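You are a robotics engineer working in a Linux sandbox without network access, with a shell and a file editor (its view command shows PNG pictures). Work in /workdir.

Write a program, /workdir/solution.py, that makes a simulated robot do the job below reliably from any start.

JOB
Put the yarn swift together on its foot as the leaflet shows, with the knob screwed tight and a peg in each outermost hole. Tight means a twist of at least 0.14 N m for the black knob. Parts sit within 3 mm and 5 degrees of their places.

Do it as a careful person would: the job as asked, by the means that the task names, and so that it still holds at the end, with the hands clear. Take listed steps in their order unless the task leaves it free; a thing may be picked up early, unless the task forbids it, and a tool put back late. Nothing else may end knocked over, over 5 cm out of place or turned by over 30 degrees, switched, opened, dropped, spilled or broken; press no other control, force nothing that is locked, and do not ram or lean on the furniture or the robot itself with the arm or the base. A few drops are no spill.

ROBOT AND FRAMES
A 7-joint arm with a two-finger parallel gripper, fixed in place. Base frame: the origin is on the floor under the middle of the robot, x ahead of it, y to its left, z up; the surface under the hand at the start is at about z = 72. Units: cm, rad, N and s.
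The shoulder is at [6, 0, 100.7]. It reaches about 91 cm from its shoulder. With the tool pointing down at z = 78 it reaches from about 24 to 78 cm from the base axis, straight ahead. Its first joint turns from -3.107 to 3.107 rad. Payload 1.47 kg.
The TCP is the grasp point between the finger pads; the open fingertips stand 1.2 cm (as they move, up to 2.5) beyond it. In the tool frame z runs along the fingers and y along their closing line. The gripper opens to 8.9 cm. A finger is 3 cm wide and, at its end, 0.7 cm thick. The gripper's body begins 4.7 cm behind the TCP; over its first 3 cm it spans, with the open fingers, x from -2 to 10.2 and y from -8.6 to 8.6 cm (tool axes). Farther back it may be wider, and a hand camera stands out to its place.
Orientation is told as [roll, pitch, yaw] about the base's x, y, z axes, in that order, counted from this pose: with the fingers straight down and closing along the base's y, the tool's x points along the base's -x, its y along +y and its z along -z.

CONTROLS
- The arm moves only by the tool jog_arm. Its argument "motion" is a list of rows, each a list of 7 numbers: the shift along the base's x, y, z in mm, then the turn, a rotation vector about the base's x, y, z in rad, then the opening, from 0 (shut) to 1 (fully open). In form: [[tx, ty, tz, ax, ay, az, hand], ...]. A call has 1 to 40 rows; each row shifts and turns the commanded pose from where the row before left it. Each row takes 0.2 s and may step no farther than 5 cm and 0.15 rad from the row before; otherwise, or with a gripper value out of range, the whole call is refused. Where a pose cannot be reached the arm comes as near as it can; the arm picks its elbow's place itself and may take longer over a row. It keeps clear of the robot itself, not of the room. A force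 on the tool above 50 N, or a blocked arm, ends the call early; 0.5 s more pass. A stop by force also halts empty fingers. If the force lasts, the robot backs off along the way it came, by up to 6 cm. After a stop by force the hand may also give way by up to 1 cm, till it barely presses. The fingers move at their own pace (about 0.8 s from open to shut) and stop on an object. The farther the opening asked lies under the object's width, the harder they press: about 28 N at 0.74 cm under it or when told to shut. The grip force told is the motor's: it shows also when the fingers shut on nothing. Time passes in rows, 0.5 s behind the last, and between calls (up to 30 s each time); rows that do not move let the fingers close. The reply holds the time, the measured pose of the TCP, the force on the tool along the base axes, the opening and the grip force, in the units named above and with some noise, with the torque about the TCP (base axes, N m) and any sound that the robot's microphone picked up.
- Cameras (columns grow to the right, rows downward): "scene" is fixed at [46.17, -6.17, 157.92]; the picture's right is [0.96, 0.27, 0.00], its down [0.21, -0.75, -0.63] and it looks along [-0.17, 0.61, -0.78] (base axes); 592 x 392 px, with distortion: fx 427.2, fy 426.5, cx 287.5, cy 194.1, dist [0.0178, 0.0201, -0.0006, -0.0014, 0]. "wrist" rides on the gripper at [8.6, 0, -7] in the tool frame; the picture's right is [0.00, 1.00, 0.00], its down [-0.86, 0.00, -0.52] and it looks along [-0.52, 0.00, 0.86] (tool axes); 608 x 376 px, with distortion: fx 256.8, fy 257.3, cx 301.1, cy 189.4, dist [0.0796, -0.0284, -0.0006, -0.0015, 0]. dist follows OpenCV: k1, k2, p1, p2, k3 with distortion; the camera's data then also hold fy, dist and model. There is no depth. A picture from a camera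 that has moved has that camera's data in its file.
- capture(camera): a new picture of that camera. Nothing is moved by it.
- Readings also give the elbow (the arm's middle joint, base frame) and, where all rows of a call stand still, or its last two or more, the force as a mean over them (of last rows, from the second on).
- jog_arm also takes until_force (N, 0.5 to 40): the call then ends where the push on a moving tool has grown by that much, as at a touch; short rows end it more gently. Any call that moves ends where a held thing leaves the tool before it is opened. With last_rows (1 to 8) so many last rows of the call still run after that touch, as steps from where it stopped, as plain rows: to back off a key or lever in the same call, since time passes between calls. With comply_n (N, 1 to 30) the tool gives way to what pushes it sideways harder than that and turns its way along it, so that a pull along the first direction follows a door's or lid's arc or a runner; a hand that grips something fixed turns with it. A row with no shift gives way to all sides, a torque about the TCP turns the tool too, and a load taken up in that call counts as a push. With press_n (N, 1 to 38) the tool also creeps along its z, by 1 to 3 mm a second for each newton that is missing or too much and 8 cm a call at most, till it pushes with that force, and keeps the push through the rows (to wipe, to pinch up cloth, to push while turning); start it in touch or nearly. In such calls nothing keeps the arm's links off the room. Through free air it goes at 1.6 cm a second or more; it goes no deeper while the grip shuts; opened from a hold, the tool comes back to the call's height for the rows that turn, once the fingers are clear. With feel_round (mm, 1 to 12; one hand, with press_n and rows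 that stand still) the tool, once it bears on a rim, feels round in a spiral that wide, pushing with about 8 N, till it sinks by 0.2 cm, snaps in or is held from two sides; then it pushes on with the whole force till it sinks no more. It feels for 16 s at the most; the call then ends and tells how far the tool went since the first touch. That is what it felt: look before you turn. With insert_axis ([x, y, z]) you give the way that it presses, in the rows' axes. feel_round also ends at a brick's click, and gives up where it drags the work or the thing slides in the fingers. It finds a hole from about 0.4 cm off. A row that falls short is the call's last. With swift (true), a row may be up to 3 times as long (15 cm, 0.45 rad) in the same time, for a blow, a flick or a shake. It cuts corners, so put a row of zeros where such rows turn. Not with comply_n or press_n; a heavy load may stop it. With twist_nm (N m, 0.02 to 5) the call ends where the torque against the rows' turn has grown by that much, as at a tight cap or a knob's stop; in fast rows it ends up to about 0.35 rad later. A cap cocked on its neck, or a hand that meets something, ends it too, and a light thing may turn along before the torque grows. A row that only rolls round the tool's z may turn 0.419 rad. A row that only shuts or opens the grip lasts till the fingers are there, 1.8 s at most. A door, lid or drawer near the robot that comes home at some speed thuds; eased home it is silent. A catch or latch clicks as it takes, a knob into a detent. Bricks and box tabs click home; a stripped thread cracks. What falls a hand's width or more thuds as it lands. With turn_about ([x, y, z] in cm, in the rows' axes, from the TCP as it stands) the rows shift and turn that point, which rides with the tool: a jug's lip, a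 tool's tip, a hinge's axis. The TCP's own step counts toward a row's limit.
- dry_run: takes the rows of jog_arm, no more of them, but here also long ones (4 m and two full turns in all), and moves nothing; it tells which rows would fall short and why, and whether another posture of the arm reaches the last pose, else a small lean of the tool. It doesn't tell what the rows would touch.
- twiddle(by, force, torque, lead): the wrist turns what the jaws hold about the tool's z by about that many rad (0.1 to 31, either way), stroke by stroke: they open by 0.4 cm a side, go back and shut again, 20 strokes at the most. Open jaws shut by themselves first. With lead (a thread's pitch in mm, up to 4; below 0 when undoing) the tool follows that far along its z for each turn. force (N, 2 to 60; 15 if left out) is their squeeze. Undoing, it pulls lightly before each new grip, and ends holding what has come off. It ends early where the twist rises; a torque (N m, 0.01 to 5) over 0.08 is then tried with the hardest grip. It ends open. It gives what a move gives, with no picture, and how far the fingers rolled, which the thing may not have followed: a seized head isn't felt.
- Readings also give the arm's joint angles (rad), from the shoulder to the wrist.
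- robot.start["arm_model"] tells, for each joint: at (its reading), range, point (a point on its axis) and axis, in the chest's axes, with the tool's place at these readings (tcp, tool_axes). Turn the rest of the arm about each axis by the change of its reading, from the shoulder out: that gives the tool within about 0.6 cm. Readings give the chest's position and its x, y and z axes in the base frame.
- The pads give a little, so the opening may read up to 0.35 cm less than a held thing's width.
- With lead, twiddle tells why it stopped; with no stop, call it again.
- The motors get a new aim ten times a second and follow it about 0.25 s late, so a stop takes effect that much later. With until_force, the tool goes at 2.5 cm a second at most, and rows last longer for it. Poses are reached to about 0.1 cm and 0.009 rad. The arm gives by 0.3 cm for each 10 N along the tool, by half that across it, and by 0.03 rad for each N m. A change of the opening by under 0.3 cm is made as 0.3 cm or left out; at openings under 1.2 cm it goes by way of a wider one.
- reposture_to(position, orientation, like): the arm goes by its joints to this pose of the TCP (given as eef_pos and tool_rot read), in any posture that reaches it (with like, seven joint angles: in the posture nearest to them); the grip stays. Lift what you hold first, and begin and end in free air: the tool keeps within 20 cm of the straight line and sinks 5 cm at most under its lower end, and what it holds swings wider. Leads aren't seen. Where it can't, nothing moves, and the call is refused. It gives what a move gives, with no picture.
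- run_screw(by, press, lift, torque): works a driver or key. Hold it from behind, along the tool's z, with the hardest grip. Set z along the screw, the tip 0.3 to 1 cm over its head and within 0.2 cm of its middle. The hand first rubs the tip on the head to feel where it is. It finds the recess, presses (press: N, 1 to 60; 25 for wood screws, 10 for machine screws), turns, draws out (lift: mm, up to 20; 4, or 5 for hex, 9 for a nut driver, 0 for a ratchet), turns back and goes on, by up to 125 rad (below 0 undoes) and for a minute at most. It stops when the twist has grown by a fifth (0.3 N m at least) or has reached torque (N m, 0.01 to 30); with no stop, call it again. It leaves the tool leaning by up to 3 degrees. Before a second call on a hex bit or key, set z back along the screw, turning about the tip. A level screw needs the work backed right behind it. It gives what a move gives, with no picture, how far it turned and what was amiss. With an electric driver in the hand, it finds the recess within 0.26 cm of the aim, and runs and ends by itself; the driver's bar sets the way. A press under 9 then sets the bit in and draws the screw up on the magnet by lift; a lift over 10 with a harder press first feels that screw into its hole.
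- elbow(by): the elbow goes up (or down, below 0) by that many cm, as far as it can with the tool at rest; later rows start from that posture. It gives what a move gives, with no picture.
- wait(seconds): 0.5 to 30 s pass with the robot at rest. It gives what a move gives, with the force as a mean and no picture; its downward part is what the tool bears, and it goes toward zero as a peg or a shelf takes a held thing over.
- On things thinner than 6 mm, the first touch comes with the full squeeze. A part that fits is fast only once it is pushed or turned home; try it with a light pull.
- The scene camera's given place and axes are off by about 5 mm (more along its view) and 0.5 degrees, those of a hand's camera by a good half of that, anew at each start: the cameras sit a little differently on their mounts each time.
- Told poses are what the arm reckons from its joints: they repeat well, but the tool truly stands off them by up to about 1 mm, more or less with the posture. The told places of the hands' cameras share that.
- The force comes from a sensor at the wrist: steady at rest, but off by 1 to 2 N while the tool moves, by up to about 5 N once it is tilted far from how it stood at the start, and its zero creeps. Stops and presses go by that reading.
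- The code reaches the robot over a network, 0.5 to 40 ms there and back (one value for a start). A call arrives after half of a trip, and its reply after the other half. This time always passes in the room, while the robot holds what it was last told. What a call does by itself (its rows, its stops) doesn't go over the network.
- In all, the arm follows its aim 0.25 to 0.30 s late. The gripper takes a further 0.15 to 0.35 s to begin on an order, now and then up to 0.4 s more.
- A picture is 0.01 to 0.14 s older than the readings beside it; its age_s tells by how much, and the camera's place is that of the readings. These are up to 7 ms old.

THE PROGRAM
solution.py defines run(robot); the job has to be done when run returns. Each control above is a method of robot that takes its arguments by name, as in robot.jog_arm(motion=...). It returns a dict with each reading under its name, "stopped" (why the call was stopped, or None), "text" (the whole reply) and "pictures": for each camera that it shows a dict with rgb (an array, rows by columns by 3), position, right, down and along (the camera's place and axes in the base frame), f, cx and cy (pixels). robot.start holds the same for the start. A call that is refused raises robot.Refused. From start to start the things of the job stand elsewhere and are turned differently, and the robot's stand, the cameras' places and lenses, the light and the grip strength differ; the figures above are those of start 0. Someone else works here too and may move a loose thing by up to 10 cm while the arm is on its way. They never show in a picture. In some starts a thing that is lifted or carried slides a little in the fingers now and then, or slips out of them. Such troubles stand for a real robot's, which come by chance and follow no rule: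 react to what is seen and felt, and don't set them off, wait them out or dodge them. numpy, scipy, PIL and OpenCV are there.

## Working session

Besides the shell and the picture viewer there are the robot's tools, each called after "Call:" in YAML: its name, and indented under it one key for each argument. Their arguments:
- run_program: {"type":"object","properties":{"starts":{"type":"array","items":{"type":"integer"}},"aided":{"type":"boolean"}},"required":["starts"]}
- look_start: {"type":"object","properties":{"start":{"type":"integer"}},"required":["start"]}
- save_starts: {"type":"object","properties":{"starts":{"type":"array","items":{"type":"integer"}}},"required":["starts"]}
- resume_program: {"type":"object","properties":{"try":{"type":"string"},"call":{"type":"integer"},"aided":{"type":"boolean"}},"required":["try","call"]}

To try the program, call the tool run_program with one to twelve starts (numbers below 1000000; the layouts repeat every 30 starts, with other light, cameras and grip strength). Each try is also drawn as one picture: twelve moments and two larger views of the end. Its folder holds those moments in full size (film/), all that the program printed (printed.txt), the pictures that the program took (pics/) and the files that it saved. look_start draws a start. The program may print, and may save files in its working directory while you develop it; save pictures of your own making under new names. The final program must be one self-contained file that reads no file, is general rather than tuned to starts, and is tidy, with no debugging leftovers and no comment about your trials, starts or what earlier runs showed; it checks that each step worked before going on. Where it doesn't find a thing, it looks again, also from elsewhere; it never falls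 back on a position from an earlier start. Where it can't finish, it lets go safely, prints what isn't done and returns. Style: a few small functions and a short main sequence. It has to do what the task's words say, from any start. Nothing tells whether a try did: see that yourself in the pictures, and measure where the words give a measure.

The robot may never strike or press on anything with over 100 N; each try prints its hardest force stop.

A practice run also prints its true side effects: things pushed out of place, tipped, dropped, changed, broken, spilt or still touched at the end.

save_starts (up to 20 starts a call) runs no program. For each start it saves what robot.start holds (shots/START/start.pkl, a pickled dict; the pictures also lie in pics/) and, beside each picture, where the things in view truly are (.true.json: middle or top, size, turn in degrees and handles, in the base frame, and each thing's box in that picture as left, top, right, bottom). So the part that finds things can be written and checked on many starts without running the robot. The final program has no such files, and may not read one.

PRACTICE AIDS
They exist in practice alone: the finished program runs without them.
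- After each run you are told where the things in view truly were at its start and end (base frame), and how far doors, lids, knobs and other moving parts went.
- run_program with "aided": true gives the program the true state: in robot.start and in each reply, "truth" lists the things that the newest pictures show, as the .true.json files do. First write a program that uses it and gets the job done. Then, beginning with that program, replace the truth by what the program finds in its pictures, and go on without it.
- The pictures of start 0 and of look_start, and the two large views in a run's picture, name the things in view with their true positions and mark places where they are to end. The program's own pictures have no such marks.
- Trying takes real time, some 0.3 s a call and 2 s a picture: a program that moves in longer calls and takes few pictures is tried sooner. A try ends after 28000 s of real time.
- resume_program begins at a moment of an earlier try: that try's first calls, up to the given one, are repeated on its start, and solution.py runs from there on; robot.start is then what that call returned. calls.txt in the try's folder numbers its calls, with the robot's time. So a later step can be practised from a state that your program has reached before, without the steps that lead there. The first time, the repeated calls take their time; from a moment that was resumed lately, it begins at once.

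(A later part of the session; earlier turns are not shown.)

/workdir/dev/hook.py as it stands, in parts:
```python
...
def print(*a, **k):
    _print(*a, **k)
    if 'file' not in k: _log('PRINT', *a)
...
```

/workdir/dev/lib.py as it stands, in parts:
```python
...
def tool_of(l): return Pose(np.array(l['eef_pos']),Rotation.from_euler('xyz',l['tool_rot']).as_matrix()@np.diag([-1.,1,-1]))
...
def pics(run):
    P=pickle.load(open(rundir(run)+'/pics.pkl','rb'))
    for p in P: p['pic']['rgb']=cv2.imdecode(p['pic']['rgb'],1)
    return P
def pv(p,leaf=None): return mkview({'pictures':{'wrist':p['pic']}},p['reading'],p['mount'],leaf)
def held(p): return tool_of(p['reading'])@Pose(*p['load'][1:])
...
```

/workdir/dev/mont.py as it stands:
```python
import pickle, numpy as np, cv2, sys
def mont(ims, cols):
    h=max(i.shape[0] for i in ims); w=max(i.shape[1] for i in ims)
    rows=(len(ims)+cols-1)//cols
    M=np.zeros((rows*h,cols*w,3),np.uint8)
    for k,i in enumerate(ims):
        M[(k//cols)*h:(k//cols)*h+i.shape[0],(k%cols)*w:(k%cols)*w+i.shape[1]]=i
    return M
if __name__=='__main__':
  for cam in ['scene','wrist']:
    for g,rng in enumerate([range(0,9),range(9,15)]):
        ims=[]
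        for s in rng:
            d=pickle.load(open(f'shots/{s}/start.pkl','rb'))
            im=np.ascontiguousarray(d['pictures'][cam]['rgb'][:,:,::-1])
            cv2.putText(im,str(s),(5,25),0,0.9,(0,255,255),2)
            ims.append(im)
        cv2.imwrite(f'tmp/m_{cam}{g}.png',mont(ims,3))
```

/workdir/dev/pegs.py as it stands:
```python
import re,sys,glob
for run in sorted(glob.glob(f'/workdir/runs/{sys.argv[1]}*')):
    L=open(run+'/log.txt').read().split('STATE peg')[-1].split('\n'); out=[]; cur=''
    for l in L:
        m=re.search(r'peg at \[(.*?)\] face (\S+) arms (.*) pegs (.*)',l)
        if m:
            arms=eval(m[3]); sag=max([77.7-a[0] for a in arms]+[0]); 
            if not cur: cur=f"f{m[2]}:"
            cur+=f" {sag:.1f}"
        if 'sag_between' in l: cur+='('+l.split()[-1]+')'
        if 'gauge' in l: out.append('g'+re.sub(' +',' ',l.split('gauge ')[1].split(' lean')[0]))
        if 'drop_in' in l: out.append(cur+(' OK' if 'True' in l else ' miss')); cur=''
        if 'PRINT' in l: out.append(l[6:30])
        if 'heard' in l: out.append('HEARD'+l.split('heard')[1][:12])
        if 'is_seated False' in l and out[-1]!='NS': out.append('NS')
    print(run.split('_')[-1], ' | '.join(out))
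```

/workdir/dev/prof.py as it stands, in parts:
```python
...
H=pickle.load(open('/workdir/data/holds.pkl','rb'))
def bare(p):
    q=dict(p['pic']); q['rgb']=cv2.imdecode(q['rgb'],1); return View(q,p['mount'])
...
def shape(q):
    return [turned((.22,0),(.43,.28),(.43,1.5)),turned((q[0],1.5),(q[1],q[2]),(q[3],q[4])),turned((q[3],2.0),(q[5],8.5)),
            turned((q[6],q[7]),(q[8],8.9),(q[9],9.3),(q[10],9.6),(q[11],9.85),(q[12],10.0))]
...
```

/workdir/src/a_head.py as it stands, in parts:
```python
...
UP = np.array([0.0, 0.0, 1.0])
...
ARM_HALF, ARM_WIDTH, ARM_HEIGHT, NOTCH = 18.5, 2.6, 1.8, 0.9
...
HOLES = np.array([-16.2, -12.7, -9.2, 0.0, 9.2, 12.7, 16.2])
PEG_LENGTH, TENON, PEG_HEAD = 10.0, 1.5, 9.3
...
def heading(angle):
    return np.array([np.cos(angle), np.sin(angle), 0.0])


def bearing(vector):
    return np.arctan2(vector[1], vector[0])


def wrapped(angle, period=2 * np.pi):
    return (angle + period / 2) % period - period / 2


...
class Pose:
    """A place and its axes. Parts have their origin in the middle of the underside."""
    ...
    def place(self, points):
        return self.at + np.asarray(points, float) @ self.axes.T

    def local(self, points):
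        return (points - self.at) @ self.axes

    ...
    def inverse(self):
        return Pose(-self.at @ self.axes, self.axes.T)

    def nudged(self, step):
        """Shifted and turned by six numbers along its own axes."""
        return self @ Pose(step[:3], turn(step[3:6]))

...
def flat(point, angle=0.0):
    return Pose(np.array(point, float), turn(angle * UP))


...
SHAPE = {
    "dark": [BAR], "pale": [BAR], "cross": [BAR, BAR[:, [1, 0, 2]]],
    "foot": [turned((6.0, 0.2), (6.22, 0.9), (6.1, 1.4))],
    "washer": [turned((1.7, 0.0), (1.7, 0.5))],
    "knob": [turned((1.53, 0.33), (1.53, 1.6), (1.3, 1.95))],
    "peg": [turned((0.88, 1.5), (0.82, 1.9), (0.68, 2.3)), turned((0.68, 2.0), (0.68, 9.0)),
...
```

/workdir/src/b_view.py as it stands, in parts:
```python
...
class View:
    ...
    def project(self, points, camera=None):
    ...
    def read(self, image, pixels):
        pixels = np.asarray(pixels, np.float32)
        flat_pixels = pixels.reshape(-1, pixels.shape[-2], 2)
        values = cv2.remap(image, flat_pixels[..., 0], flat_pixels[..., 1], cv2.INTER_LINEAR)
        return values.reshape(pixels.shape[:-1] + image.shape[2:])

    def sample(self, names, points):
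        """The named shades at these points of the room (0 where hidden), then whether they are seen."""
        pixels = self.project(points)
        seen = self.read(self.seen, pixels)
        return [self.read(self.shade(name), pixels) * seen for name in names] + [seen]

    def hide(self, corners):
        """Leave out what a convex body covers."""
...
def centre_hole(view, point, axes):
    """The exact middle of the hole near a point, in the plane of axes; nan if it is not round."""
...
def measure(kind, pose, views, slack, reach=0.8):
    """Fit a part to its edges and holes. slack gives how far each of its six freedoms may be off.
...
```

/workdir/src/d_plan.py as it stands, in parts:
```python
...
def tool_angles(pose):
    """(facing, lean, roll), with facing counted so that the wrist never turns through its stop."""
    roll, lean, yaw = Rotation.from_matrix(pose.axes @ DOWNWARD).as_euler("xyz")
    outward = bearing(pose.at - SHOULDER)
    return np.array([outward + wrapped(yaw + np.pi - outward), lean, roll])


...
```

```bash
cd /workdir && nproc && cat > dev/cons.py <<'E'
from lib import *
import lib
from prof import D,H,bare,shape
from multiprocessing import Pool
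lib.SHAPE['peg']=shape([0.885, 0.897, 1.808, 0.686, 2.296, 0.646, 0.593, 8.527, 0.786, 0.797, 0.767, 0.627, 0.35])
MIX={'any':np.eye(3),'rg':np.array([[1,-1,0.]]).T,'rb':np.array([[1,0,-1.]]).T,'chroma':np.eye(3)-1/3,'half':np.eye(3)-.8/3}
def job(a):
    mode,i=a; run,cur,pre=H[i]; g0=Pose(*cur[0][1]['load'][1:]); out=[]
    for k,p in cur:
        z=held(p).at[2]
        if z<79.7: continue
        v=bare(p); v.colour; v.rgb=np.ascontiguousarray((v.rgb@MIX[mode]).astype(np.float32))
        if v.rgb.shape[2]==1: v.rgb=np.dstack([v.rgb]*3)
        g=tool_of(p['reading'])@g0
        pose,share=measure('peg',g,[v],[.06,.06,.02,.04,.04,0],.5)
        kind='knob' if z>82.5 else 'touch' if 81.3<z<81.85 and run.startswith('035') else 'hover' if z>81 else 'entry'
        out.append((kind,g.local(pose.at),share))
    return run,out
if __name__=='__main__':
  R={}
  with Pool(4) as pool:
    for mode in sys.argv[1:]:
        R=pool.map(job,[(mode,i) for i in range(len(H))]); pickle.dump(R,open(f'/workdir/tmp/cons_{mode}.pkl','wb'))
        dev={}; ab={}
        for run,out in R:
            t=np.array([o[1] for o in out])
            if abs(t).max()>.3 or len(t)<2: continue
            for (kind,d,s) in out: dev.setdefault(kind,[]).append(d-t.mean(0)); ab.setdefault(kind,[]).append(d)
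        print(mode)
        for kind in dev: print('  ',kind,len(dev[kind]),'dev mean',np.mean(dev[kind],0).round(3).tolist()[:2],'sd',np.std(dev[kind],0).round(3).tolist()[:2],' abs mean',np.mean(ab[kind],0).round(3).tolist()[:2],'sd',np.std(ab[kind],0).round(3).tolist()[:2])
E
time python dev/cons.py any rg rb chroma half
```

```text
2
any
   hover 61 dev mean [0.018, -0.003] sd [0.023, 0.015]  abs mean [0.007, -0.006] sd [0.051, 0.09]
   entry 61 dev mean [0.01, -0.002] sd [0.027, 0.016]  abs mean [-0.001, -0.005] sd [0.064, 0.089]
   knob 32 dev mean [-0.036, 0.002] sd [0.029, 0.015]  abs mean [-0.071, 0.003] sd [0.054, 0.1]
   touch 32 dev mean [-0.016, 0.008] sd [0.025, 0.017]  abs mean [-0.051, 0.009] sd [0.056, 0.098]
rg
   hover 61 dev mean [0.012, -0.005] sd [0.027, 0.018]  abs mean [0.02, -0.01] sd [0.059, 0.092]
   entry 61 dev mean [0.024, -0.003] sd [0.029, 0.017]  abs mean [0.032, -0.009] sd [0.058, 0.09]
   knob 32 dev mean [-0.037, 0.004] sd [0.029, 0.017]  abs mean [-0.054, 0.002] sd [0.056, 0.106]
   touch 32 dev mean [-0.031, 0.011] sd [0.025, 0.019]  abs mean [-0.049, 0.008] sd [0.061, 0.102]
rb
   hover 61 dev mean [0.004, -0.002] sd [0.039, 0.018]  abs mean [0.014, -0.005] sd [0.07, 0.093]
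   entry 61 dev mean [0.036, -0.005] sd [0.032, 0.018]  abs mean [0.045, -0.008] sd [0.065, 0.091]
   knob 32 dev mean [-0.04, 0.003] sd [0.032, 0.021]  abs mean [-0.059, 0.003] sd [0.057, 0.109]
   touch 32 dev mean [-0.035, 0.011] sd [0.035, 0.02]  abs mean [-0.055, 0.011] sd [0.062, 0.104]
chroma
   hover 61 dev mean [0.005, -0.004] sd [0.027, 0.017]  abs mean [0.016, -0.01] sd [0.053, 0.092]
   entry 61 dev mean [0.029, -0.003] sd [0.029, 0.016]  abs mean [0.04, -0.01] sd [0.059, 0.09]
   knob 32 dev mean [-0.035, 0.003] sd [0.03, 0.016]  abs mean [-0.052, -0.001] sd [0.056, 0.104]
   touch 32 dev mean [-0.031, 0.009] sd [0.026, 0.019]  abs mean [-0.048, 0.005] sd [0.06, 0.102]
half
   hover 61 dev mean [0.008, -0.004] sd [0.023, 0.015]  abs mean [0.011, -0.008] sd [0.053, 0.09]
   entry 61 dev mean [0.024, -0.002] sd [0.027, 0.015]  abs mean [0.027, -0.007] sd [0.058, 0.09]
   knob 32 dev mean [-0.034, 0.004] sd [0.029, 0.015]  abs mean [-0.057, 0.002] sd [0.055, 0.104]
   touch 32 dev mean [-0.027, 0.009] sd [0.025, 0.017]  abs mean [-0.051, 0.007] sd [0.059, 0.101]
real	0m54.879s
user	1m43.931s
sys	0m1.962s
```

```bash
cd /workdir && cat > dev/swing.py <<'E'
from lib import *
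import lib,re
from prof import H,bare,shape
from multiprocessing import Pool
lib.SHAPE['peg']=shape([0.885, 0.897, 1.808, 0.686, 2.296, 0.646, 0.593, 8.527, 0.786, 0.797, 0.767, 0.627, 0.35])
def masked(p,pose=None):
    q=dict(p); q['pic']=dict(p['pic']); q['pic']['rgb']=cv2.imdecode(p['pic']['rgb'],1); v=pv(q)
    if pose is not None: v.hide(pose.place(list(product((-1.0, 1.0), (-1.0, 1.0), (0.0, PEG_LENGTH)))))
    return v
def motion(before, after, arm):
    x, y = np.meshgrid(np.arange(3, ARM_HALF + 0.1, 0.07), np.arange(-1.4, 1.41, 0.07))
    top = np.dstack([x, y, np.full_like(x, ARM_HEIGHT)])
    was = np.dstack(before.sample(["wood", "warm"], arm.place(top)))
    def mismatch(m):
        sag,(swing, shift) = 0,m
        moved = arm.nudged(np.array([shift, 0, 0, 0, sag / HOLES[-1], swing / HOLES[-1]]))
        now = np.dstack(after.sample(["wood", "warm"], moved.place(top)))
        seen = was[..., 2:] * now[..., 2:] > 0.99
        change = (now - was)[..., :2] * seen
        detail = cv2.GaussianBlur(change, (0, 0), 1) - cv2.GaussianBlur(change, (0, 0), 4)
        return np.sqrt(np.log1p((detail / 0.05) ** 2).sum() / max(seen.sum(), 1)) + 1 * shift ** 2
    return minimize(mismatch, np.zeros(2), method="Powell", bounds=[(-0.4, 0.4), (-0.15, 0.15)],options={"xtol": 0.003, "ftol": 1e-4}).x
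def job(i):
    run,cur,pre=H[i]; g0=Pose(*cur[0][1]['load'][1:]); L=open(f'/workdir/runs/{run}/log.txt').read()
    z=[held(p).at[2] for k,p in cur]; out=[]
    for j in range(len(cur)-3):
        if not(z[j]>81.7 and 79.7<z[j+1]<80.2 and z[j+2]<79.2 and z[j+3]<78.9): continue
        k,p=cur[j]; seg=L.split(f'] pic {k} ')[1]
        hole=np.array(re.search(r'sight_(?:hole|seat) \[(.*?)\]',seg)[1].split(),float); hub=np.array(re.search(r'measure cross \[(.*?)\]',seg)[1].split(),float)
        T=tool_of(p['reading']); arm=flat(hub,bearing(hole-hub)); hole=centre_hole(masked(p),hole+TENON*UP,np.eye(3))
        fits=[tool_of(q['reading']).inverse()@measure('peg',tool_of(q['reading'])@g0,[bare(q)],[.06,.06,.02,.04,.04,0],.6)[0] for _,q in cur[j:j+2]]
        a,b=cur[j+1][1],cur[j+3][1]
        m=motion(masked(a,held(a)),masked(b,held(b)),arm); m1=motion(masked(a,held(a)),masked(cur[j+2][1],held(cur[j+2][1])),arm)
        e=[arm.axes.T@((tool_of(b['reading'])@f).at-hole) for f in fits+[g0]]
        out.append((run,k,wrapped(tool_angles(T)[0]-arm.angle),tool_angles(T)[1],m,m1,e,g0.local(fits[0].at)))
    return out
if __name__=='__main__':
    with Pool(2) as pool: R=sum(pool.map(job,range(len(H))),[])
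    pickle.dump(R,open('/workdir/tmp/swing.pkl','wb'))
    for run,k,f,l,m,m1,e,d in R: print(run[2:],k,f'f{np.degrees(f):.0f} l{l:.1f} swing',m,m1,'e',e[0][:2],e[1][:2],'slid',d[:2])
E
time python dev/swing.py
```

```text
3_start0 40 f-30 l0.1 swing [-0.    0.04] [-0.02  0.06] e [-0.03  0.01] [-0.06 -0.  ] slid [ 0.01 -0.52]
3_start0 51 f120 l-0.0 swing [ 0.05 -0.03] [-0.01 -0.02] e [-0.    0.03] [-0.02  0.06] slid [-0.03  0.04]
3_start0 62 f-120 l0.0 swing [-0.12 -0.02] [-0.1   0.01] e [ 0.01 -0.  ] [ 0.01 -0.02] slid [ 0.05 -0.01]
3_start0 73 f40 l0.1 swing [ 0.01 -0.03] [ 0.01 -0.07] e [0.01 0.  ] [0.06 0.  ] slid [ 0.05 -0.05]
3_start1 52 f-40 l0.6 swing [-0.04 -0.05] [-0.01 -0.03] e [nan nan] [nan nan] slid [-0.05  0.19]
3_start1 63 f120 l0.0 swing [ 0.03 -0.  ] [ 0.05 -0.01] e [nan nan] [nan nan] slid [-0.02  0.07]
3_start1 74 f-130 l0.3 swing [0.02 0.01] [-0.02  0.01] e [-0.   -0.02] [-0.08 -0.03] slid [-0.01 -0.05]
3_start1 85 f30 l0.4 swing [-0.07  0.01] [-0.08 -0.01] e [-0.01 -0.07] [-0.   -0.14] slid [ 0.05 -0.  ]
3_start10 47 f-50 l0.1 swing [-0.15  0.14] [-0.07  0.03] e [-0.07  0.1 ] [-0.03  0.07] slid [ 0.08 -0.45]
3_start10 57 f100 l0.0 swing [0. 0.] [0.02 0.  ] e [-0.05 -0.03] [-0.08 -0.  ] slid [ 0.03 -0.01]
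3_start10 68 f-150 l0.2 swing [-0.08 -0.01] [ 0.01 -0.02] e [0.06 0.04] [0.02 0.02] slid [ 0.08 -0.39]
3_start11 47 f10 l0.2 swing [0.04 0.08] [-0.    0.03] e [-0.02  0.03] [-0.09  0.01] slid [ 0.13 -0.16]
3_start11 67 f-160 l0.0 swing [ 0.03 -0.05] [ 0.02 -0.01] e [ 0.03 -0.02] [0.06 0.02] slid [-0.02 -0.07]
3_start12 45 f-30 l0.3 swing [-0.01  0.05] [0.02 0.01] e [ 0.01 -0.03] [ 0.02 -0.05] slid [ 0.04 -0.12]
3_start12 56 f130 l-0.0 swing [0.1  0.01] [0.05 0.01] e [nan nan] [nan nan] slid [0.15 0.37]
3_start12 67 f-120 l0.0 swing [ 0.02 -0.  ] [ 0.07 -0.02] e [0.02 0.04] [0.   0.02] slid [0.06 0.01]
3_start12 78 f40 l0.2 swing [-0.   -0.02] [-0.   -0.03] e [0.02 0.03] [0.04 0.01] slid [ 0.08 -0.09]
3_start13 46 f10 l0.1 swing [-0.    0.01] [-0.01  0.01] e [0.02 0.04] [0.01 0.08] slid [ 0.   -0.05]
3_start13 57 f-160 l0.0 swing [ 0.   -0.01] [-0.04 -0.  ] e [0.06 0.08] [0.09 0.09] slid [0.08 0.01]
3_start13 68 f-60 l0.0 swing [-0.02  0.03] [-0.07  0.01] e [0.   0.07] [0.01 0.04] slid [0.06 0.06]
3_start13 79 f90 l-0.0 swing [0.12 0.01] [ 0.09 -0.  ] e [-0.01 -0.02] [-0.02 -0.01] slid [ 0.09 -0.06]
3_start2 40 f-40 l0.2 swing [-0.05  0.04] [-0.04  0.05] e [ 0.03 -0.07] [ 0.04 -0.05] slid [0.01 0.07]
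3_start2 51 f110 l0.0 swing [0.07 0.  ] [ 0.01 -0.01] e [-0.04 -0.  ] [-0.09  0.03] slid [ 0.1  -0.01]
3_start2 62 f-130 l0.2 swing [-0.16 -0.04] [-0.09  0.01] e [0.06 0.06] [-0.01  0.08] slid [0.04 0.61]
3_start3 40 f-60 l0.1 swing [-0.04  0.  ] [0.01 0.03] e [-0.03  0.02] [-0.03 -0.03] slid [0.03 0.05]
3_start3 51 f80 l-0.0 swing [0.04 0.01] [0.   0.02] e [0.06 0.01] [ 0.05 -0.  ] slid [-0.01 -0.04]
3_start3 62 f-160 l0.1 swing [-0.02 -0.04] [-0.01 -0.01] e [-0.03 -0.01] [-0.06 -0.02] slid [ 0.   -0.07]
3_start3 72 f10 l0.3 swing [0.01 0.08] [-0.    0.08] e [0.03 0.07] [0.   0.07] slid [-0.01 -0.04]
3_start6 40 f10 l0.2 swing [-0.03  0.07] [-0.04  0.05] e [ 0.01 -0.04] [-0.19  0.02] slid [0.07 0.34]
3_start6 51 f-170 l0.0 swing [0.03 0.01] [0.03 0.02] e [-0.03  0.02] [-0.01  0.02] slid [-0.08 -0.06]
3_start6 62 f-69 l0.0 swing [-0.03 -0.01] [-0.02 -0.02] e [-0.02  0.  ] [ 0.   -0.07] slid [-0.04  0.04]
3_start6 76 f80 l-0.0 swing [0.1  0.05] [0.02 0.  ] e [nan nan] [nan nan] slid [0.08 0.53]
3_start8 40 f-50 l0.1 swing [-0.04  0.03] [-0.05 -0.01] e [ 0.01 -0.01] [ 0.02 -0.03] slid [-0.03  0.05]
3_start8 51 f100 l0.0 swing [ 0.08 -0.04] [ 0.05 -0.03] e [0.   0.06] [-0.03  0.07] slid [-0.07 -0.1 ]
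3_start8 62 f-140 l0.1 swing [-0.03 -0.02] [-0.   -0.01] e [-0.    0.04] [0.   0.06] slid [0.03 0.11]
3_start8 73 f20 l0.3 swing [0.   0.05] [-0.02  0.02] e [0.01 0.01] [-0.01  0.02] slid [0.08 0.04]
5_start10 53 f-50 l0.1 swing [0.03 0.  ] [0.02 0.02] e [-0.04  0.08] [-0.07  0.06] slid [ 0.02 -0.19]
5_start10 65 f100 l-0.0 swing [ 0.04 -0.04] [ 0.08 -0.03] e [-0.1   0.01] [-0.12 -0.02] slid [ 0.03 -0.01]
5_start10 115 f-141 l0.2 swing [-0.03 -0.  ] [ 0. -0.] e [ 0.07 -0.07] [-0.02 -0.11] slid [0.41 0.47]
5_start10 127 f20 l0.3 swing [0.   0.01] [-0.01  0.01] e [0.05 0.02] [0.04 0.03] slid [-0.02 -0.07]
5_start11 42 f10 l0.2 swing [-0.01  0.08] [0.02 0.05] e [0.02 0.01] [0.03 0.01] slid [-0.01  0.03]
5_start11 54 f-160 l-0.0 swing [ 0.   -0.02] [ 0.01 -0.04] e [ 0.02 -0.05] [ 0.01 -0.  ] slid [-0.01 -0.03]
5_start11 66 f-60 l0.0 swing [0.06 0.02] [0.05 0.05] e [-0.03  0.11] [-0.04  0.12] slid [ 0.01 -0.01]
5_start11 78 f80 l-0.0 swing [-0.01  0.  ] [0.04 0.01] e [-0.07 -0.02] [-0.08 -0.03] slid [-0.02  0.03]
5_start14 54 f-60 l0.1 swing [-0.04 -0.04] [-0.01 -0.04] e [-0.06 -0.02] [-0.06 -0.04] slid [-0.1  -0.12]
5_start14 71 f80 l0.1 swing [-0.04 -0.01] [-0.05 -0.01] e [nan nan] [nan nan] slid [0.07 0.  ]
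5_start14 83 f-161 l0.6 swing [-0.07 -0.01] [-0.01  0.02] e [-0.01 -0.03] [ 0.01 -0.06] slid [-0.04  0.04]
5_start14 95 f10 l0.3 swing [-0.01  0.07] [-0.03  0.05] e [-0.   -0.05] [-0.04 -0.07] slid [0.06 0.1 ]
5_start2 48 f-40 l0.2 swing [-0.06  0.01] [-0.03  0.  ] e [-0.03 -0.07] [-0.01 -0.07] slid [ 0.04 -0.01]
5_start2 60 f110 l-0.0 swing [-0.1  -0.01] [-0.08 -0.01] e [ 0.03 -0.07] [ 0.07 -0.08] slid [0.01 0.04]
5_start2 72 f-130 l0.2 swing [-0.05 -0.03] [-0.04 -0.02] e [-0.02 -0.05] [-0.   -0.11] slid [0.07 0.18]
5_start2 84 f30 l0.3 swing [0.03 0.02] [0.01 0.01] e [0.02 0.04] [-0.03  0.  ] slid [ 0.05 -0.06]
5_start34 55 f-60 l0.1 swing [ 0.02 -0.01] [ 0.03 -0.01] e [-0.01  0.06] [0.05 0.  ] slid [-0.09 -0.01]
5_start34 67 f90 l-0.0 swing [-0.01 -0.01] [-0.05  0.  ] e [ 0.04 -0.03] [0.04 0.  ] slid [-0.03  0.02]
5_start34 79 f-160 l-0.0 swing [-0.07 -0.01] [-0.06 -0.  ] e [-0.04 -0.11] [-0.01 -0.08] slid [-0.14  0.09]
5_start34 91 f10 l0.2 swing [-0.03  0.01] [-0.    0.03] e [ 0.03 -0.05] [-0.02 -0.06] slid [-0.01  0.06]
5_start35 55 f-40 l0.4 swing [-0.05  0.01] [-0.06  0.  ] e [ 0.   -0.05] [ 0.01 -0.04] slid [0.01 0.17]
5_start35 77 f120 l0.1 swing [ 0.08 -0.01] [0.05 0.  ] e [ 0.23 -0.25] [ 0.13 -0.2 ] slid [ 0.67 -0.38]
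5_start37 47 f20 l-0.0 swing [0.02 0.03] [0.02 0.03] e [-0.09 -0.04] [-0.05  0.04] slid [0.01 0.09]
5_start37 59 f-150 l-0.0 swing [0.12 0.  ] [0.11 0.02] e [-0.01  0.04] [0.04 0.08] slid [-0.03  0.09]
5_start37 71 f-50 l-0.0 swing [-0.    0.02] [ 0.02 -0.02] e [-0.11  0.05] [-0.07  0.02] slid [-0.02  0.17]
5_start37 83 f90 l-0.0 swing [-0.17  0.01] [-0.15  0.01] e [nan nan] [nan nan] slid [-0.02 -0.03]
5_start39 43 f-30 l-0.0 swing [ 0.01 -0.  ] [0.03 0.01] e [ 0.01 -0.02] [-0.02 -0.07] slid [-0.05  0.06]
5_start39 55 f120 l-0.0 swing [ 0.02 -0.01] [ 0.05 -0.01] e [nan nan] [nan nan] slid [ 0.01 -0.11]
5_start39 77 f-110 l0.0 swing [0.21 0.02] [0.21 0.03] e [0.03 0.22] [0.02 0.19] slid [-0.02 -0.19]
5_start39 114 f40 l-0.0 swing [0.12 0.01] [ 0.06 -0.02] e [0.   0.06] [0.1  0.06] slid [-0.18 -0.28]
real	0m13.370s
user	0m21.736s
sys	0m1.661s
```

```bash
cd /workdir && cat > dev/miss.py <<'E'
from swing import *
def job(i):
    run,cur,pre=H[i]; g0=Pose(*cur[0][1]['load'][1:]); L=open(f'/workdir/runs/{run}/log.txt').read()
    z=[held(p).at[2] for k,p in cur]; out=[]
    for j in range(len(cur)-2):
        if not(z[j]>81.7 and 79.7<z[j+1]<80.2 and z[j+2]<79.2): continue
        k,p=cur[j]; seg=L.split(f'] pic {k} ')[1]
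        hole=np.array(re.search(r'sight_(?:hole|seat) \[(.*?)\]',seg)[1].split(),float); hub=np.array(re.search(r'measure cross \[(.*?)\]',seg)[1].split(),float)
        ok=re.search(r'drop_in (\w+)',seg)[1]; sags=[77.7-min(a[0] for a in eval(s)) for s in re.findall(r'arms (\[\[.*?\]\]) pegs',seg.split('drop_in')[0])]
        T=tool_of(p['reading']); arm=flat(hub,bearing(hole-hub)); h=centre_hole(masked(p),hole+TENON*UP,np.eye(3)); h=hole+TENON*UP if np.isnan(h[0]) else h
        f=T.inverse()@measure('peg',T@g0,[bare(p)],[.06,.06,.02,.04,.04,0],.6)[0]
        b=cur[j+2][1]; e=(tool_of(b['reading'])@f).at-h; face=flat(hub,tool_angles(T)[0])
        out.append((run,k,wrapped(tool_angles(T)[0]-arm.angle),ok,max(sags),arm.axes.T@e,face.axes.T@e,abs(g0.local(f.at)).max()))
    return out
if __name__=='__main__':
    with Pool(2) as pool: R=sum(pool.map(job,range(len(H))),[])
    for run,k,f,ok,sag,e,ef,s in sorted(R,key=lambda r:r[5][0]):
        if s<.2 and (sag>.05 or abs(e[0])>.06): print(run[2:],k,f'f{np.degrees(f):.0f}',ok,f'sag {sag:.1f} rad/tan',e[:2],'face',ef[:2])
E
time python dev/miss.py
```

```text
5_start39 89 f40 False sag 0.5 rad/tan [-0.13  0.02] face [-0.08  0.1 ]
5_start37 71 f-50 True sag 0.0 rad/tan [-0.11  0.06] face [-0.12 -0.04]
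5_start37 47 f20 True sag 0.0 rad/tan [-0.1  -0.04] face [-0.1  -0.01]
5_start10 65 f100 True sag 0.0 rad/tan [-0.09  0.02] face [0.04 0.09]
3_start1 52 f-40 True sag 0.1 rad/tan [-0.08 -0.06] face [-0.03 -0.1 ]
5_start14 54 f-60 True sag 0.0 rad/tan [-0.07 -0.02] face [-0.02 -0.07]
5_start10 48 f-50 False sag 0.5 rad/tan [-0.05 -0.03] face [-0.01 -0.06]
5_start37 42 f20 False sag 0.4 rad/tan [-0.04  0.03] face [-0.02  0.04]
5_start39 72 f-110 False sag 0.3 rad/tan [-0.02 -0.08] face [0.08 0.01]
5_start39 67 f-110 False sag 0.3 rad/tan [-0.01  0.  ] face [ 0.   -0.01]
5_start14 66 f80 False sag 0.3 rad/tan [ 0.01 -0.02] face [-0.02 -0.01]
real	0m4.741s
user	0m7.566s
sys	0m0.652s
```

```bash
cd /workdir && cat > dev/missov.py <<'E'
from swing import *
cols=[]
for a in sys.argv[1:]:
    run,k=a.split(':'); k=int(k); P=pickle.load(open(f'/workdir/runs/{run}/pics.pkl','rb')); L=open(f'/workdir/runs/{run}/log.txt').read()
    seg=L.split(f'] pic {k} ')[1]; print(a); print('\n'.join(l[:190] for l in seg.split('drop_in')[0].split('\n')[:14]))
    hole=np.array(re.search(r'sight_(?:hole|seat) \[(.*?)\]',seg)[1].split(),float)+TENON*UP; col=[]
    for p in P[k:k+3]:
        v=bare(p); c=v.project(hole).astype(int); x0,y0=c[0]-25,c[1]-14; S=8
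        im=cv2.imdecode(p['pic']['rgb'],1)[y0:y0+44,x0:x0+50,::-1]; im=cv2.resize((255*(im/255.)**0.7).astype(np.uint8),None,fx=S,fy=S,interpolation=cv2.INTER_CUBIC)
        for q in v.project(hole+np.array([.46*heading(t) for t in np.linspace(0,6.28,16)])): cv2.circle(im,tuple(np.round(((q-[x0,y0]+.5)*S-.5)).astype(int)),1,(0,255,0),-1)
        col.append(im[::-1,::-1])
    cols.append(np.vstack(col))
cv2.imwrite('/workdir/tmp/a.png',np.hstack(cols))
E
python dev/missov.py 035_start39:67 035_start14:66 035_start37:42 035_start10:48
```

```text
035_start39:67
[14.54, 36.81, 92.16] [0.028, 0.002, -1.766]
    measure peg [14.65 36.88 81.96] ang -101.2 tilt 1.0 moved [ 0.   -0.07  0.  ] share 0.97 views 1 | err [0.01 0.06 0.06] truetilt 1
    measure peg [14.65 36.88 81.96] ang -101.2 tilt 1.0 moved [ 0.   -0.07  0.  ] share 0.97 views 1 | err [0.01 0.06 0.06] truetilt 1
    measure cross [30.79 40.64 77.7 ] ang 98.8 tilt 0.0 moved [ 0.06 -0.02  0.  ] share 0.68 views 1 | err [-0.01 -0.06  0.  ] truetilt 0
    sight_hole [14.8  38.16 78.  ] shift [ 0.02 -0.01  0.  ]
  [232] pic 68 [14.8, 37.87, 90.06] [0.01, 0.018, -1.765]
      peg at [-0.04 -0.02  1.86] face -110 arms [[77.7, 79.5], [77.7, 79.5]] pegs [(84.8, 1), (83.0, 0), (83.0, 0)]
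  [233] jog_arm t=646.4 [14.87, 37.88, 89.16] F [1.1, 0.0, -1.0] w 1.68    
  [234] pic 69 [14.87, 37.88, 89.16] [0.008, 0.018, -1.765]
      peg at [ 0.01 -0.01  0.96] face -110 arms [[77.7, 79.5], [77.4, 79.9]] pegs [(83.9, 1), (83.0, 0), (83.0, 0)]
    sag_between 0.30
    
035_start14:66
[55.26, 22.49, 92.17] [-0.012, 0.098, -2.791]
    measure peg [55.24 22.59 81.94] ang -159.8 tilt 0.3 moved [-0.07  0.   -0.  ] share 1.00 views 1 | err [ 0.02 -0.03  0.04] truetilt 0
    measure peg [55.24 22.59 81.94] ang -159.8 tilt 0.3 moved [-0.07  0.   -0.  ] share 1.00 views 1 | err [ 0.02 -0.03  0.04] truetilt 0
    measure cross [48.45 37.16 77.7 ] ang 119.9 tilt 0.0 moved [0.07 0.02 0.  ] share 0.70 views 1 | err [0.05 0.06 0.  ] truetilt 0
    sight_hole [56.51 23.11 78.  ] shift [0. 0. 0.]
  [210] pic 67 [56.61, 23.02, 90.13] [-0.016, 0.091, -2.801]
      peg at [-0.    0.02  1.9 ] face 80 arms [[77.7, 79.5], [77.7, 79.5]] pegs [(84.9, 1), (83.0, 0)]
  [211] jog_arm t=606.0 [56.62, 22.99, 89.21] F [0.2, -0.6, 0.4] w 1.73    
  [212] pic 68 [56.62, 22.99, 89.21] [-0.014, 0.093, -2.801]
      peg at [ 0.03 -0.02  0.98] face 80 arms [[77.4, 79.8], [77.7, 79.6]] pegs [(84.0, 1), (83.3, 1)]
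    sag_between 0.29
    
035_start37:42
[47.46, 44.4, 92.05] [0.002, -0.024, -2.262]
    measure peg [47.46 44.23 82.02] ang -129.6 tilt 1.6 moved [-0.02 -0.1  -0.  ] share 0.78 views 1 | err [0.08 0.07 0.02] truetilt 1
    measure peg [47.46 44.23 82.02] ang -129.6 tilt 1.6 moved [-0.02 -0.1  -0.  ] share 0.78 views 1 | err [0.08 0.07 0.02] truetilt 1
    measure cross [34.29 37.07 77.7 ] ang 120.4 tilt 0.0 moved [ 0.03 -0.05  0.  ] share 0.76 views 1 | err [-0.01 -0.03  0.  ] truetilt 0
    sight_hole [48.25 45.25 78.  ] shift [-0.   -0.02  0.  ]
  [154] pic 43 [48.28, 45.18, 89.91] [-0.016, -0.001, -2.26]
      peg at [0.03 0.05 1.88] face 20 arms [[77.7, 79.5], [77.7, 79.5]] pegs [(84.9, 1)]
  [155] jog_arm t=479.0 [48.29, 45.2, 89.0] F [-0.2, -0.2, 0.7] w 1.72    
  [156] pic 44 [48.29, 45.2, 89.0] [-0.016, 0.0, -2.26]
      peg at [0.05 0.08 0.97] face 20 arms [[77.7, 79.5], [77.3, 79.9]] pegs [(83.9, 1)]
    sag_between 0.32
    
035_start10:48
[43.36, 51.53, 92.03] [0.005, 0.108, -2.176]
    measure peg [43.31 51.7  81.97] ang -124.7 tilt 0.5 moved [-0.07 -0.02 -0.  ] share 0.93 views 1 | err [ 0.05  0.08 -0.03] truetilt 0
    measure peg [43.31 51.7  81.97] ang -124.7 tilt 0.5 moved [-0.07 -0.02 -0.  ] share 0.93 views 1 | err [ 0.05  0.08 -0.03] truetilt 0
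    measure cross [48.34 37.05 77.7 ] ang 15.2 tilt 0.0 moved [-0.02 -0.11  0.  ] share 0.74 views 1 | err [-0.06 -0.05  0.  ] truetilt 0
    sight_hole [44.08 52.7  78.  ] shift [-0.02  0.01  0.  ]
  [166] pic 49 [44.11, 52.49, 89.99] [0.012, 0.114, -2.185]
      peg at [ 0.07 -0.03  1.93] face -50 arms [[77.7, 79.5], [77.7, 79.5]] pegs [(84.9, 0)]
  [167] jog_arm t=510.6 [44.08, 52.61, 88.94] F [0.1, 0.3, -0.2] w 1.72    
  [168] pic 50 [44.08, 52.61, 88.94] [0.018, 0.108, -2.185]
      peg at [0.05 0.   0.88] face -50 arms [[77.7, 79.5], [77.2, 80.1]] pegs [(83.9, 0)]
    sag_between 0.45
    
```

View /workdir/tmp/a.png

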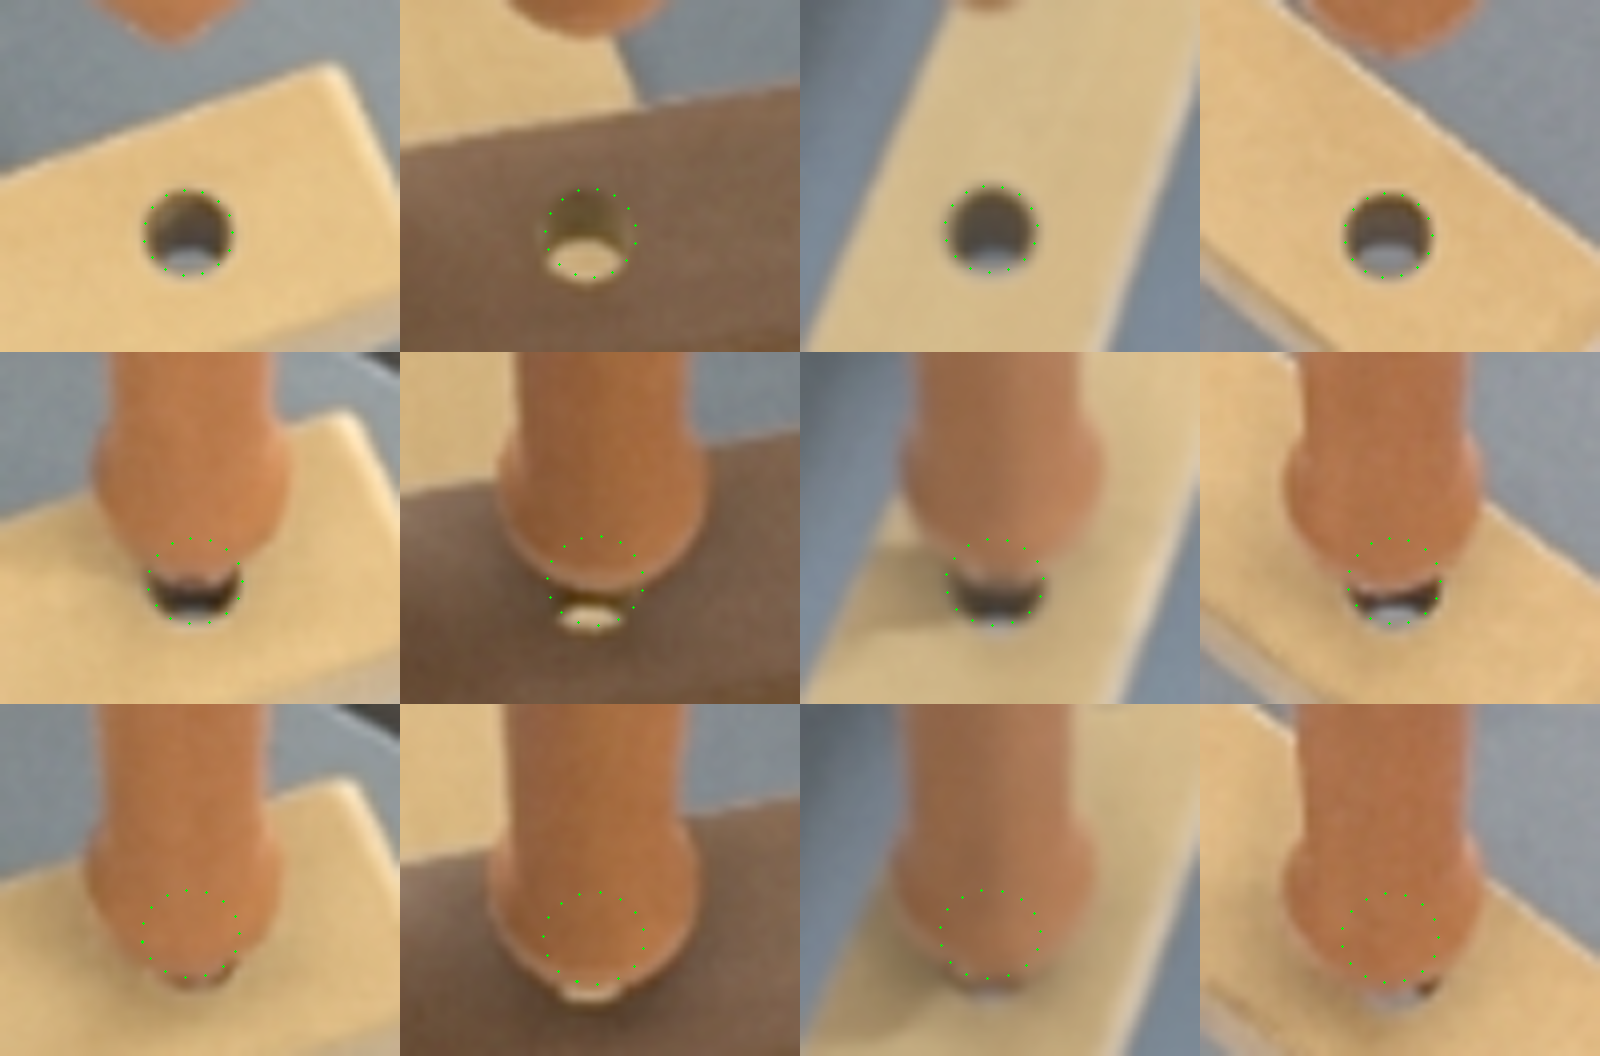

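```bash
cd /workdir && sed -n '/\] pic 83 /,/\] pic 94 /p' runs/035_start39/log.txt | cut -c1-210; ls runs/035_start39 runs/035_start39/film; python dev/pegs.py 035_start39
```

```text
  [283] pic 83 [41.03, 25.53, 105.96] [0.004, -0.003, 2.327]
    find_cross [99.]
    measure foot [30.75 40.66 72.  ] ang 0.0 tilt 0.0 moved [ 0.02 -0.    0.  ] share 0.58 views 3 
    measure cross [30.79 40.66 77.7 ] ang 99.3 tilt 0.0 moved [0.04 0.   0.  ] share 0.68 views 3 | err [-0.01 -0.04  0.  ] truetilt 0
    measure peg [28.32 56.7  78.07] ang -110.7 tilt 0.8 moved [0.14 0.05 0.07] share 0.91 views 3 | err [-0.02  0.01  0.07] truetilt 0
    is_seated True
    measure peg [33.31 24.65 78.08] ang -140.7 tilt 0.8 moved [-0.1  -0.02  0.08] share 0.98 views 3 | err [0.04 0.05 0.08] truetilt 0
    is_seated True
    measure peg [14.85 38.02 78.03] ang -100.7 tilt 0.4 moved [ 0.04 -0.02  0.03] share 0.99 views 3 | err [ 0.03 -0.01  0.03] truetilt 0
    is_seated True
    sight peg [52.4  31.57 72.5 ]  [ 0.   -0.03  0.  ] ;
pick peg
  [285] pic 84 [48.98, 37.71, 92.59] [-0.002, 0.0, -2.613]
  [287] pic 85 [55.81, 25.51, 92.63] [-0.004, 0.002, -2.618]
    measure peg [52.42 31.62 72.5 ] ang 0.0 tilt 0.0 moved [0.02 0.05 0.  ] share 0.99 views 2 | err [0.02 0.02 0.  ] truetilt 0
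  [289] pic 86 [52.44, 31.64, 87.06] [0.005, 0.0, -2.62]
    measure peg [52.42 31.63 72.5 ] ang 0.0 tilt 0.0 moved [-0.    0.01  0.  ] share 1.00 views 1 | err [0.02 0.03 0.  ] truetilt 0
  [290] jog_arm t=739.8 [52.49, 31.64, 82.63] F [1.0, 0.0, -0.7] w 2.84    
insert
  [294] pic 87 [30.82, 40.69, 93.22] [0.003, 0.0, -2.278]
    measure peg [30.84 40.61 83.09] ang -130.5 tilt 0.9 moved [ 0.06  0.02 -0.  ] share 0.80 views 1 | err [ 0.    0.08 -0.01] truetilt 0
    measure peg [30.84 40.61 83.09] ang -130.5 tilt 0.9 moved [ 0.06  0.02 -0.  ] share 0.80 views 1 | err [ 0.    0.08 -0.01] truetilt 0
  [299] jog_arm t=755.1 [30.8, 40.52, 91.72] F [1.4, 0.0, -0.4] w 1.72 stopped in row 15: TOUCH   
  [300] pic 88 [30.8, 40.52, 91.72] [-0.009, 0.007, -2.286]
    measure peg [30.79 40.57 81.6 ] ang -131.0 tilt 0.4 moved [ 0.01 -0.01 -0.  ] share 0.85 views 1 | err [ 0.07  0.1  -0.  ] truetilt 0
    gauge [0.08 0.02 0.01] lean 0.01
  [303] pic 89 [46.06, 42.2, 92.16] [-0.014, 0.009, -2.279]
    measure peg [46.01 42.32 82.04] ang -130.6 tilt 0.8 moved [-0.02  0.02  0.  ] share 0.84 views 1 | err [-0.03  0.06  0.04] truetilt 1
    measure peg [46.01 42.32 82.04] ang -130.6 tilt 0.8 moved [-0.02  0.02  0.  ] share 0.84 views 1 | err [-0.03  0.06  0.04] truetilt 1
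    measure cross [30.82 40.66 77.7 ] ang 99.5 tilt 0.0 moved [ 0.09 -0.01  0.  ] share 0.55 views 1 | err [ 0.02 -0.04  0.  ] truetilt 0
    sight_hole [46.78 43.35 78.  ] shift [-0.02  0.01  0.  ]
  [308] pic 90 [46.87, 43.4, 90.06] [-0.012, -0.003, -2.279]
      peg at [-0.03  0.07  1.94] face 40 arms [[77.7, 79.5], [77.7, 79.5]] pegs [(84.9, 1), (83.0, 0), (83.0, 0), (83.0, 0)]
  [309] jog_arm t=768.8 [46.83, 43.34, 89.04] F [1.3, 0.7, -0.5] w 1.72  ['heard: thud, thud']  
  [310] pic 91 [46.83, 43.34, 89.04] [-0.012, -0.003, -2.279]
      peg at [-0.07  0.01  0.92] face 40 arms [[77.6, 79.6], [77.2, 80.1]] pegs [(84.0, 2), (72.9, 90), (83.2, 7), (83.3, 6)]
    sag_between 0.20
    drop_in False
  [313] pic 92 [30.97, 40.68, 93.24] [-0.016, -0.007, -2.272]
    measure peg [30.7  40.88 83.12] ang -130.2 tilt 1.5 moved [-0.12  0.21 -0.  ] share 0.66 views 1 | err [-0.04 -0.03 -0.08] truetilt 2
    measure peg [30.72 40.91 83.12] ang -130.2 tilt 1.6 moved [-0.08  0.22  0.  ] share 0.66 views 1 | err [-0.03 -0.02 -0.08] truetilt 2
  [318] jog_arm t=783.5 [30.88, 40.64, 91.67] F [1.4, 0.2, 0.0] w 1.72 stopped in row 16: TOUCH   
  [319] pic 93 [30.88, 40.64, 91.67] [0.009, -0.01, -2.283]
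    measure peg [30.93 40.83 81.6 ] ang -130.8 tilt 0.2 moved [0.14 0.15 0.  ] share 0.80 views 1 | err [0.12 0.12 0.  ] truetilt 2
    gauge [0.04 0.39 0.05] lean -0.01
  [322] pic 94 [45.98, 42.32, 92.02] [0.016, -0.017, -2.271]
runs/035_start39:
calls.txt
film
film.png
log.txt
pics
pics.pkl
printed.txt
solution.py
state_dark.pkl
state_knob.pkl
state_pale.pkl
state_peg.pkl
state_washer.pkl

runs/035_start39/film:
00_0s.png
01_31s.png
02_64s.png
03_108s.png
04_136s.png
05_177s.png
06_235s.png
07_333s.png
08_502s.png
09_661s.png
10_816s.png
11_979s.png
start39 g[0.11 0.08 0.02] | f-30: 0.0 0.0(-0.02) 0.0(-0.04) OK | g[0.01 0.15 0.01] | f120: 0.0 0.0(0.05) 0.0(0.01) OK | g[-0.19 0.13 0.02] | f-110: 0.0 0.3(0.30) miss | g[-0. -0. -0.01] | f-110: 0.0 0.3(0.29) miss | g[ 0.01 -0.04 0.01] | f-110: 0.0 0.0(0.00) 0.0(-0.01) OK | g[0.08 0.02 0.01] | HEARD: thud, thud | f40: 0.0 0.5(0.20) miss | g[0.04 0.39 0.05] | f40: 0.0 0.3(0.27) miss | g[-0.01 0.02 -0.01] | f40: 0.0 0.7(0.51) miss | g[-0.03 -0.02 0. ] | f41: 0.0 0.5(0.39) miss | g[-0.01 -0.01 -0. ] | f40: 0.0 0.2(0.25) miss | g[-0.01 -0. 0.01] | f39: 0.0 0.0(0.01) 0.0(-0.01) OK | NS | Not done: not found: peg
```

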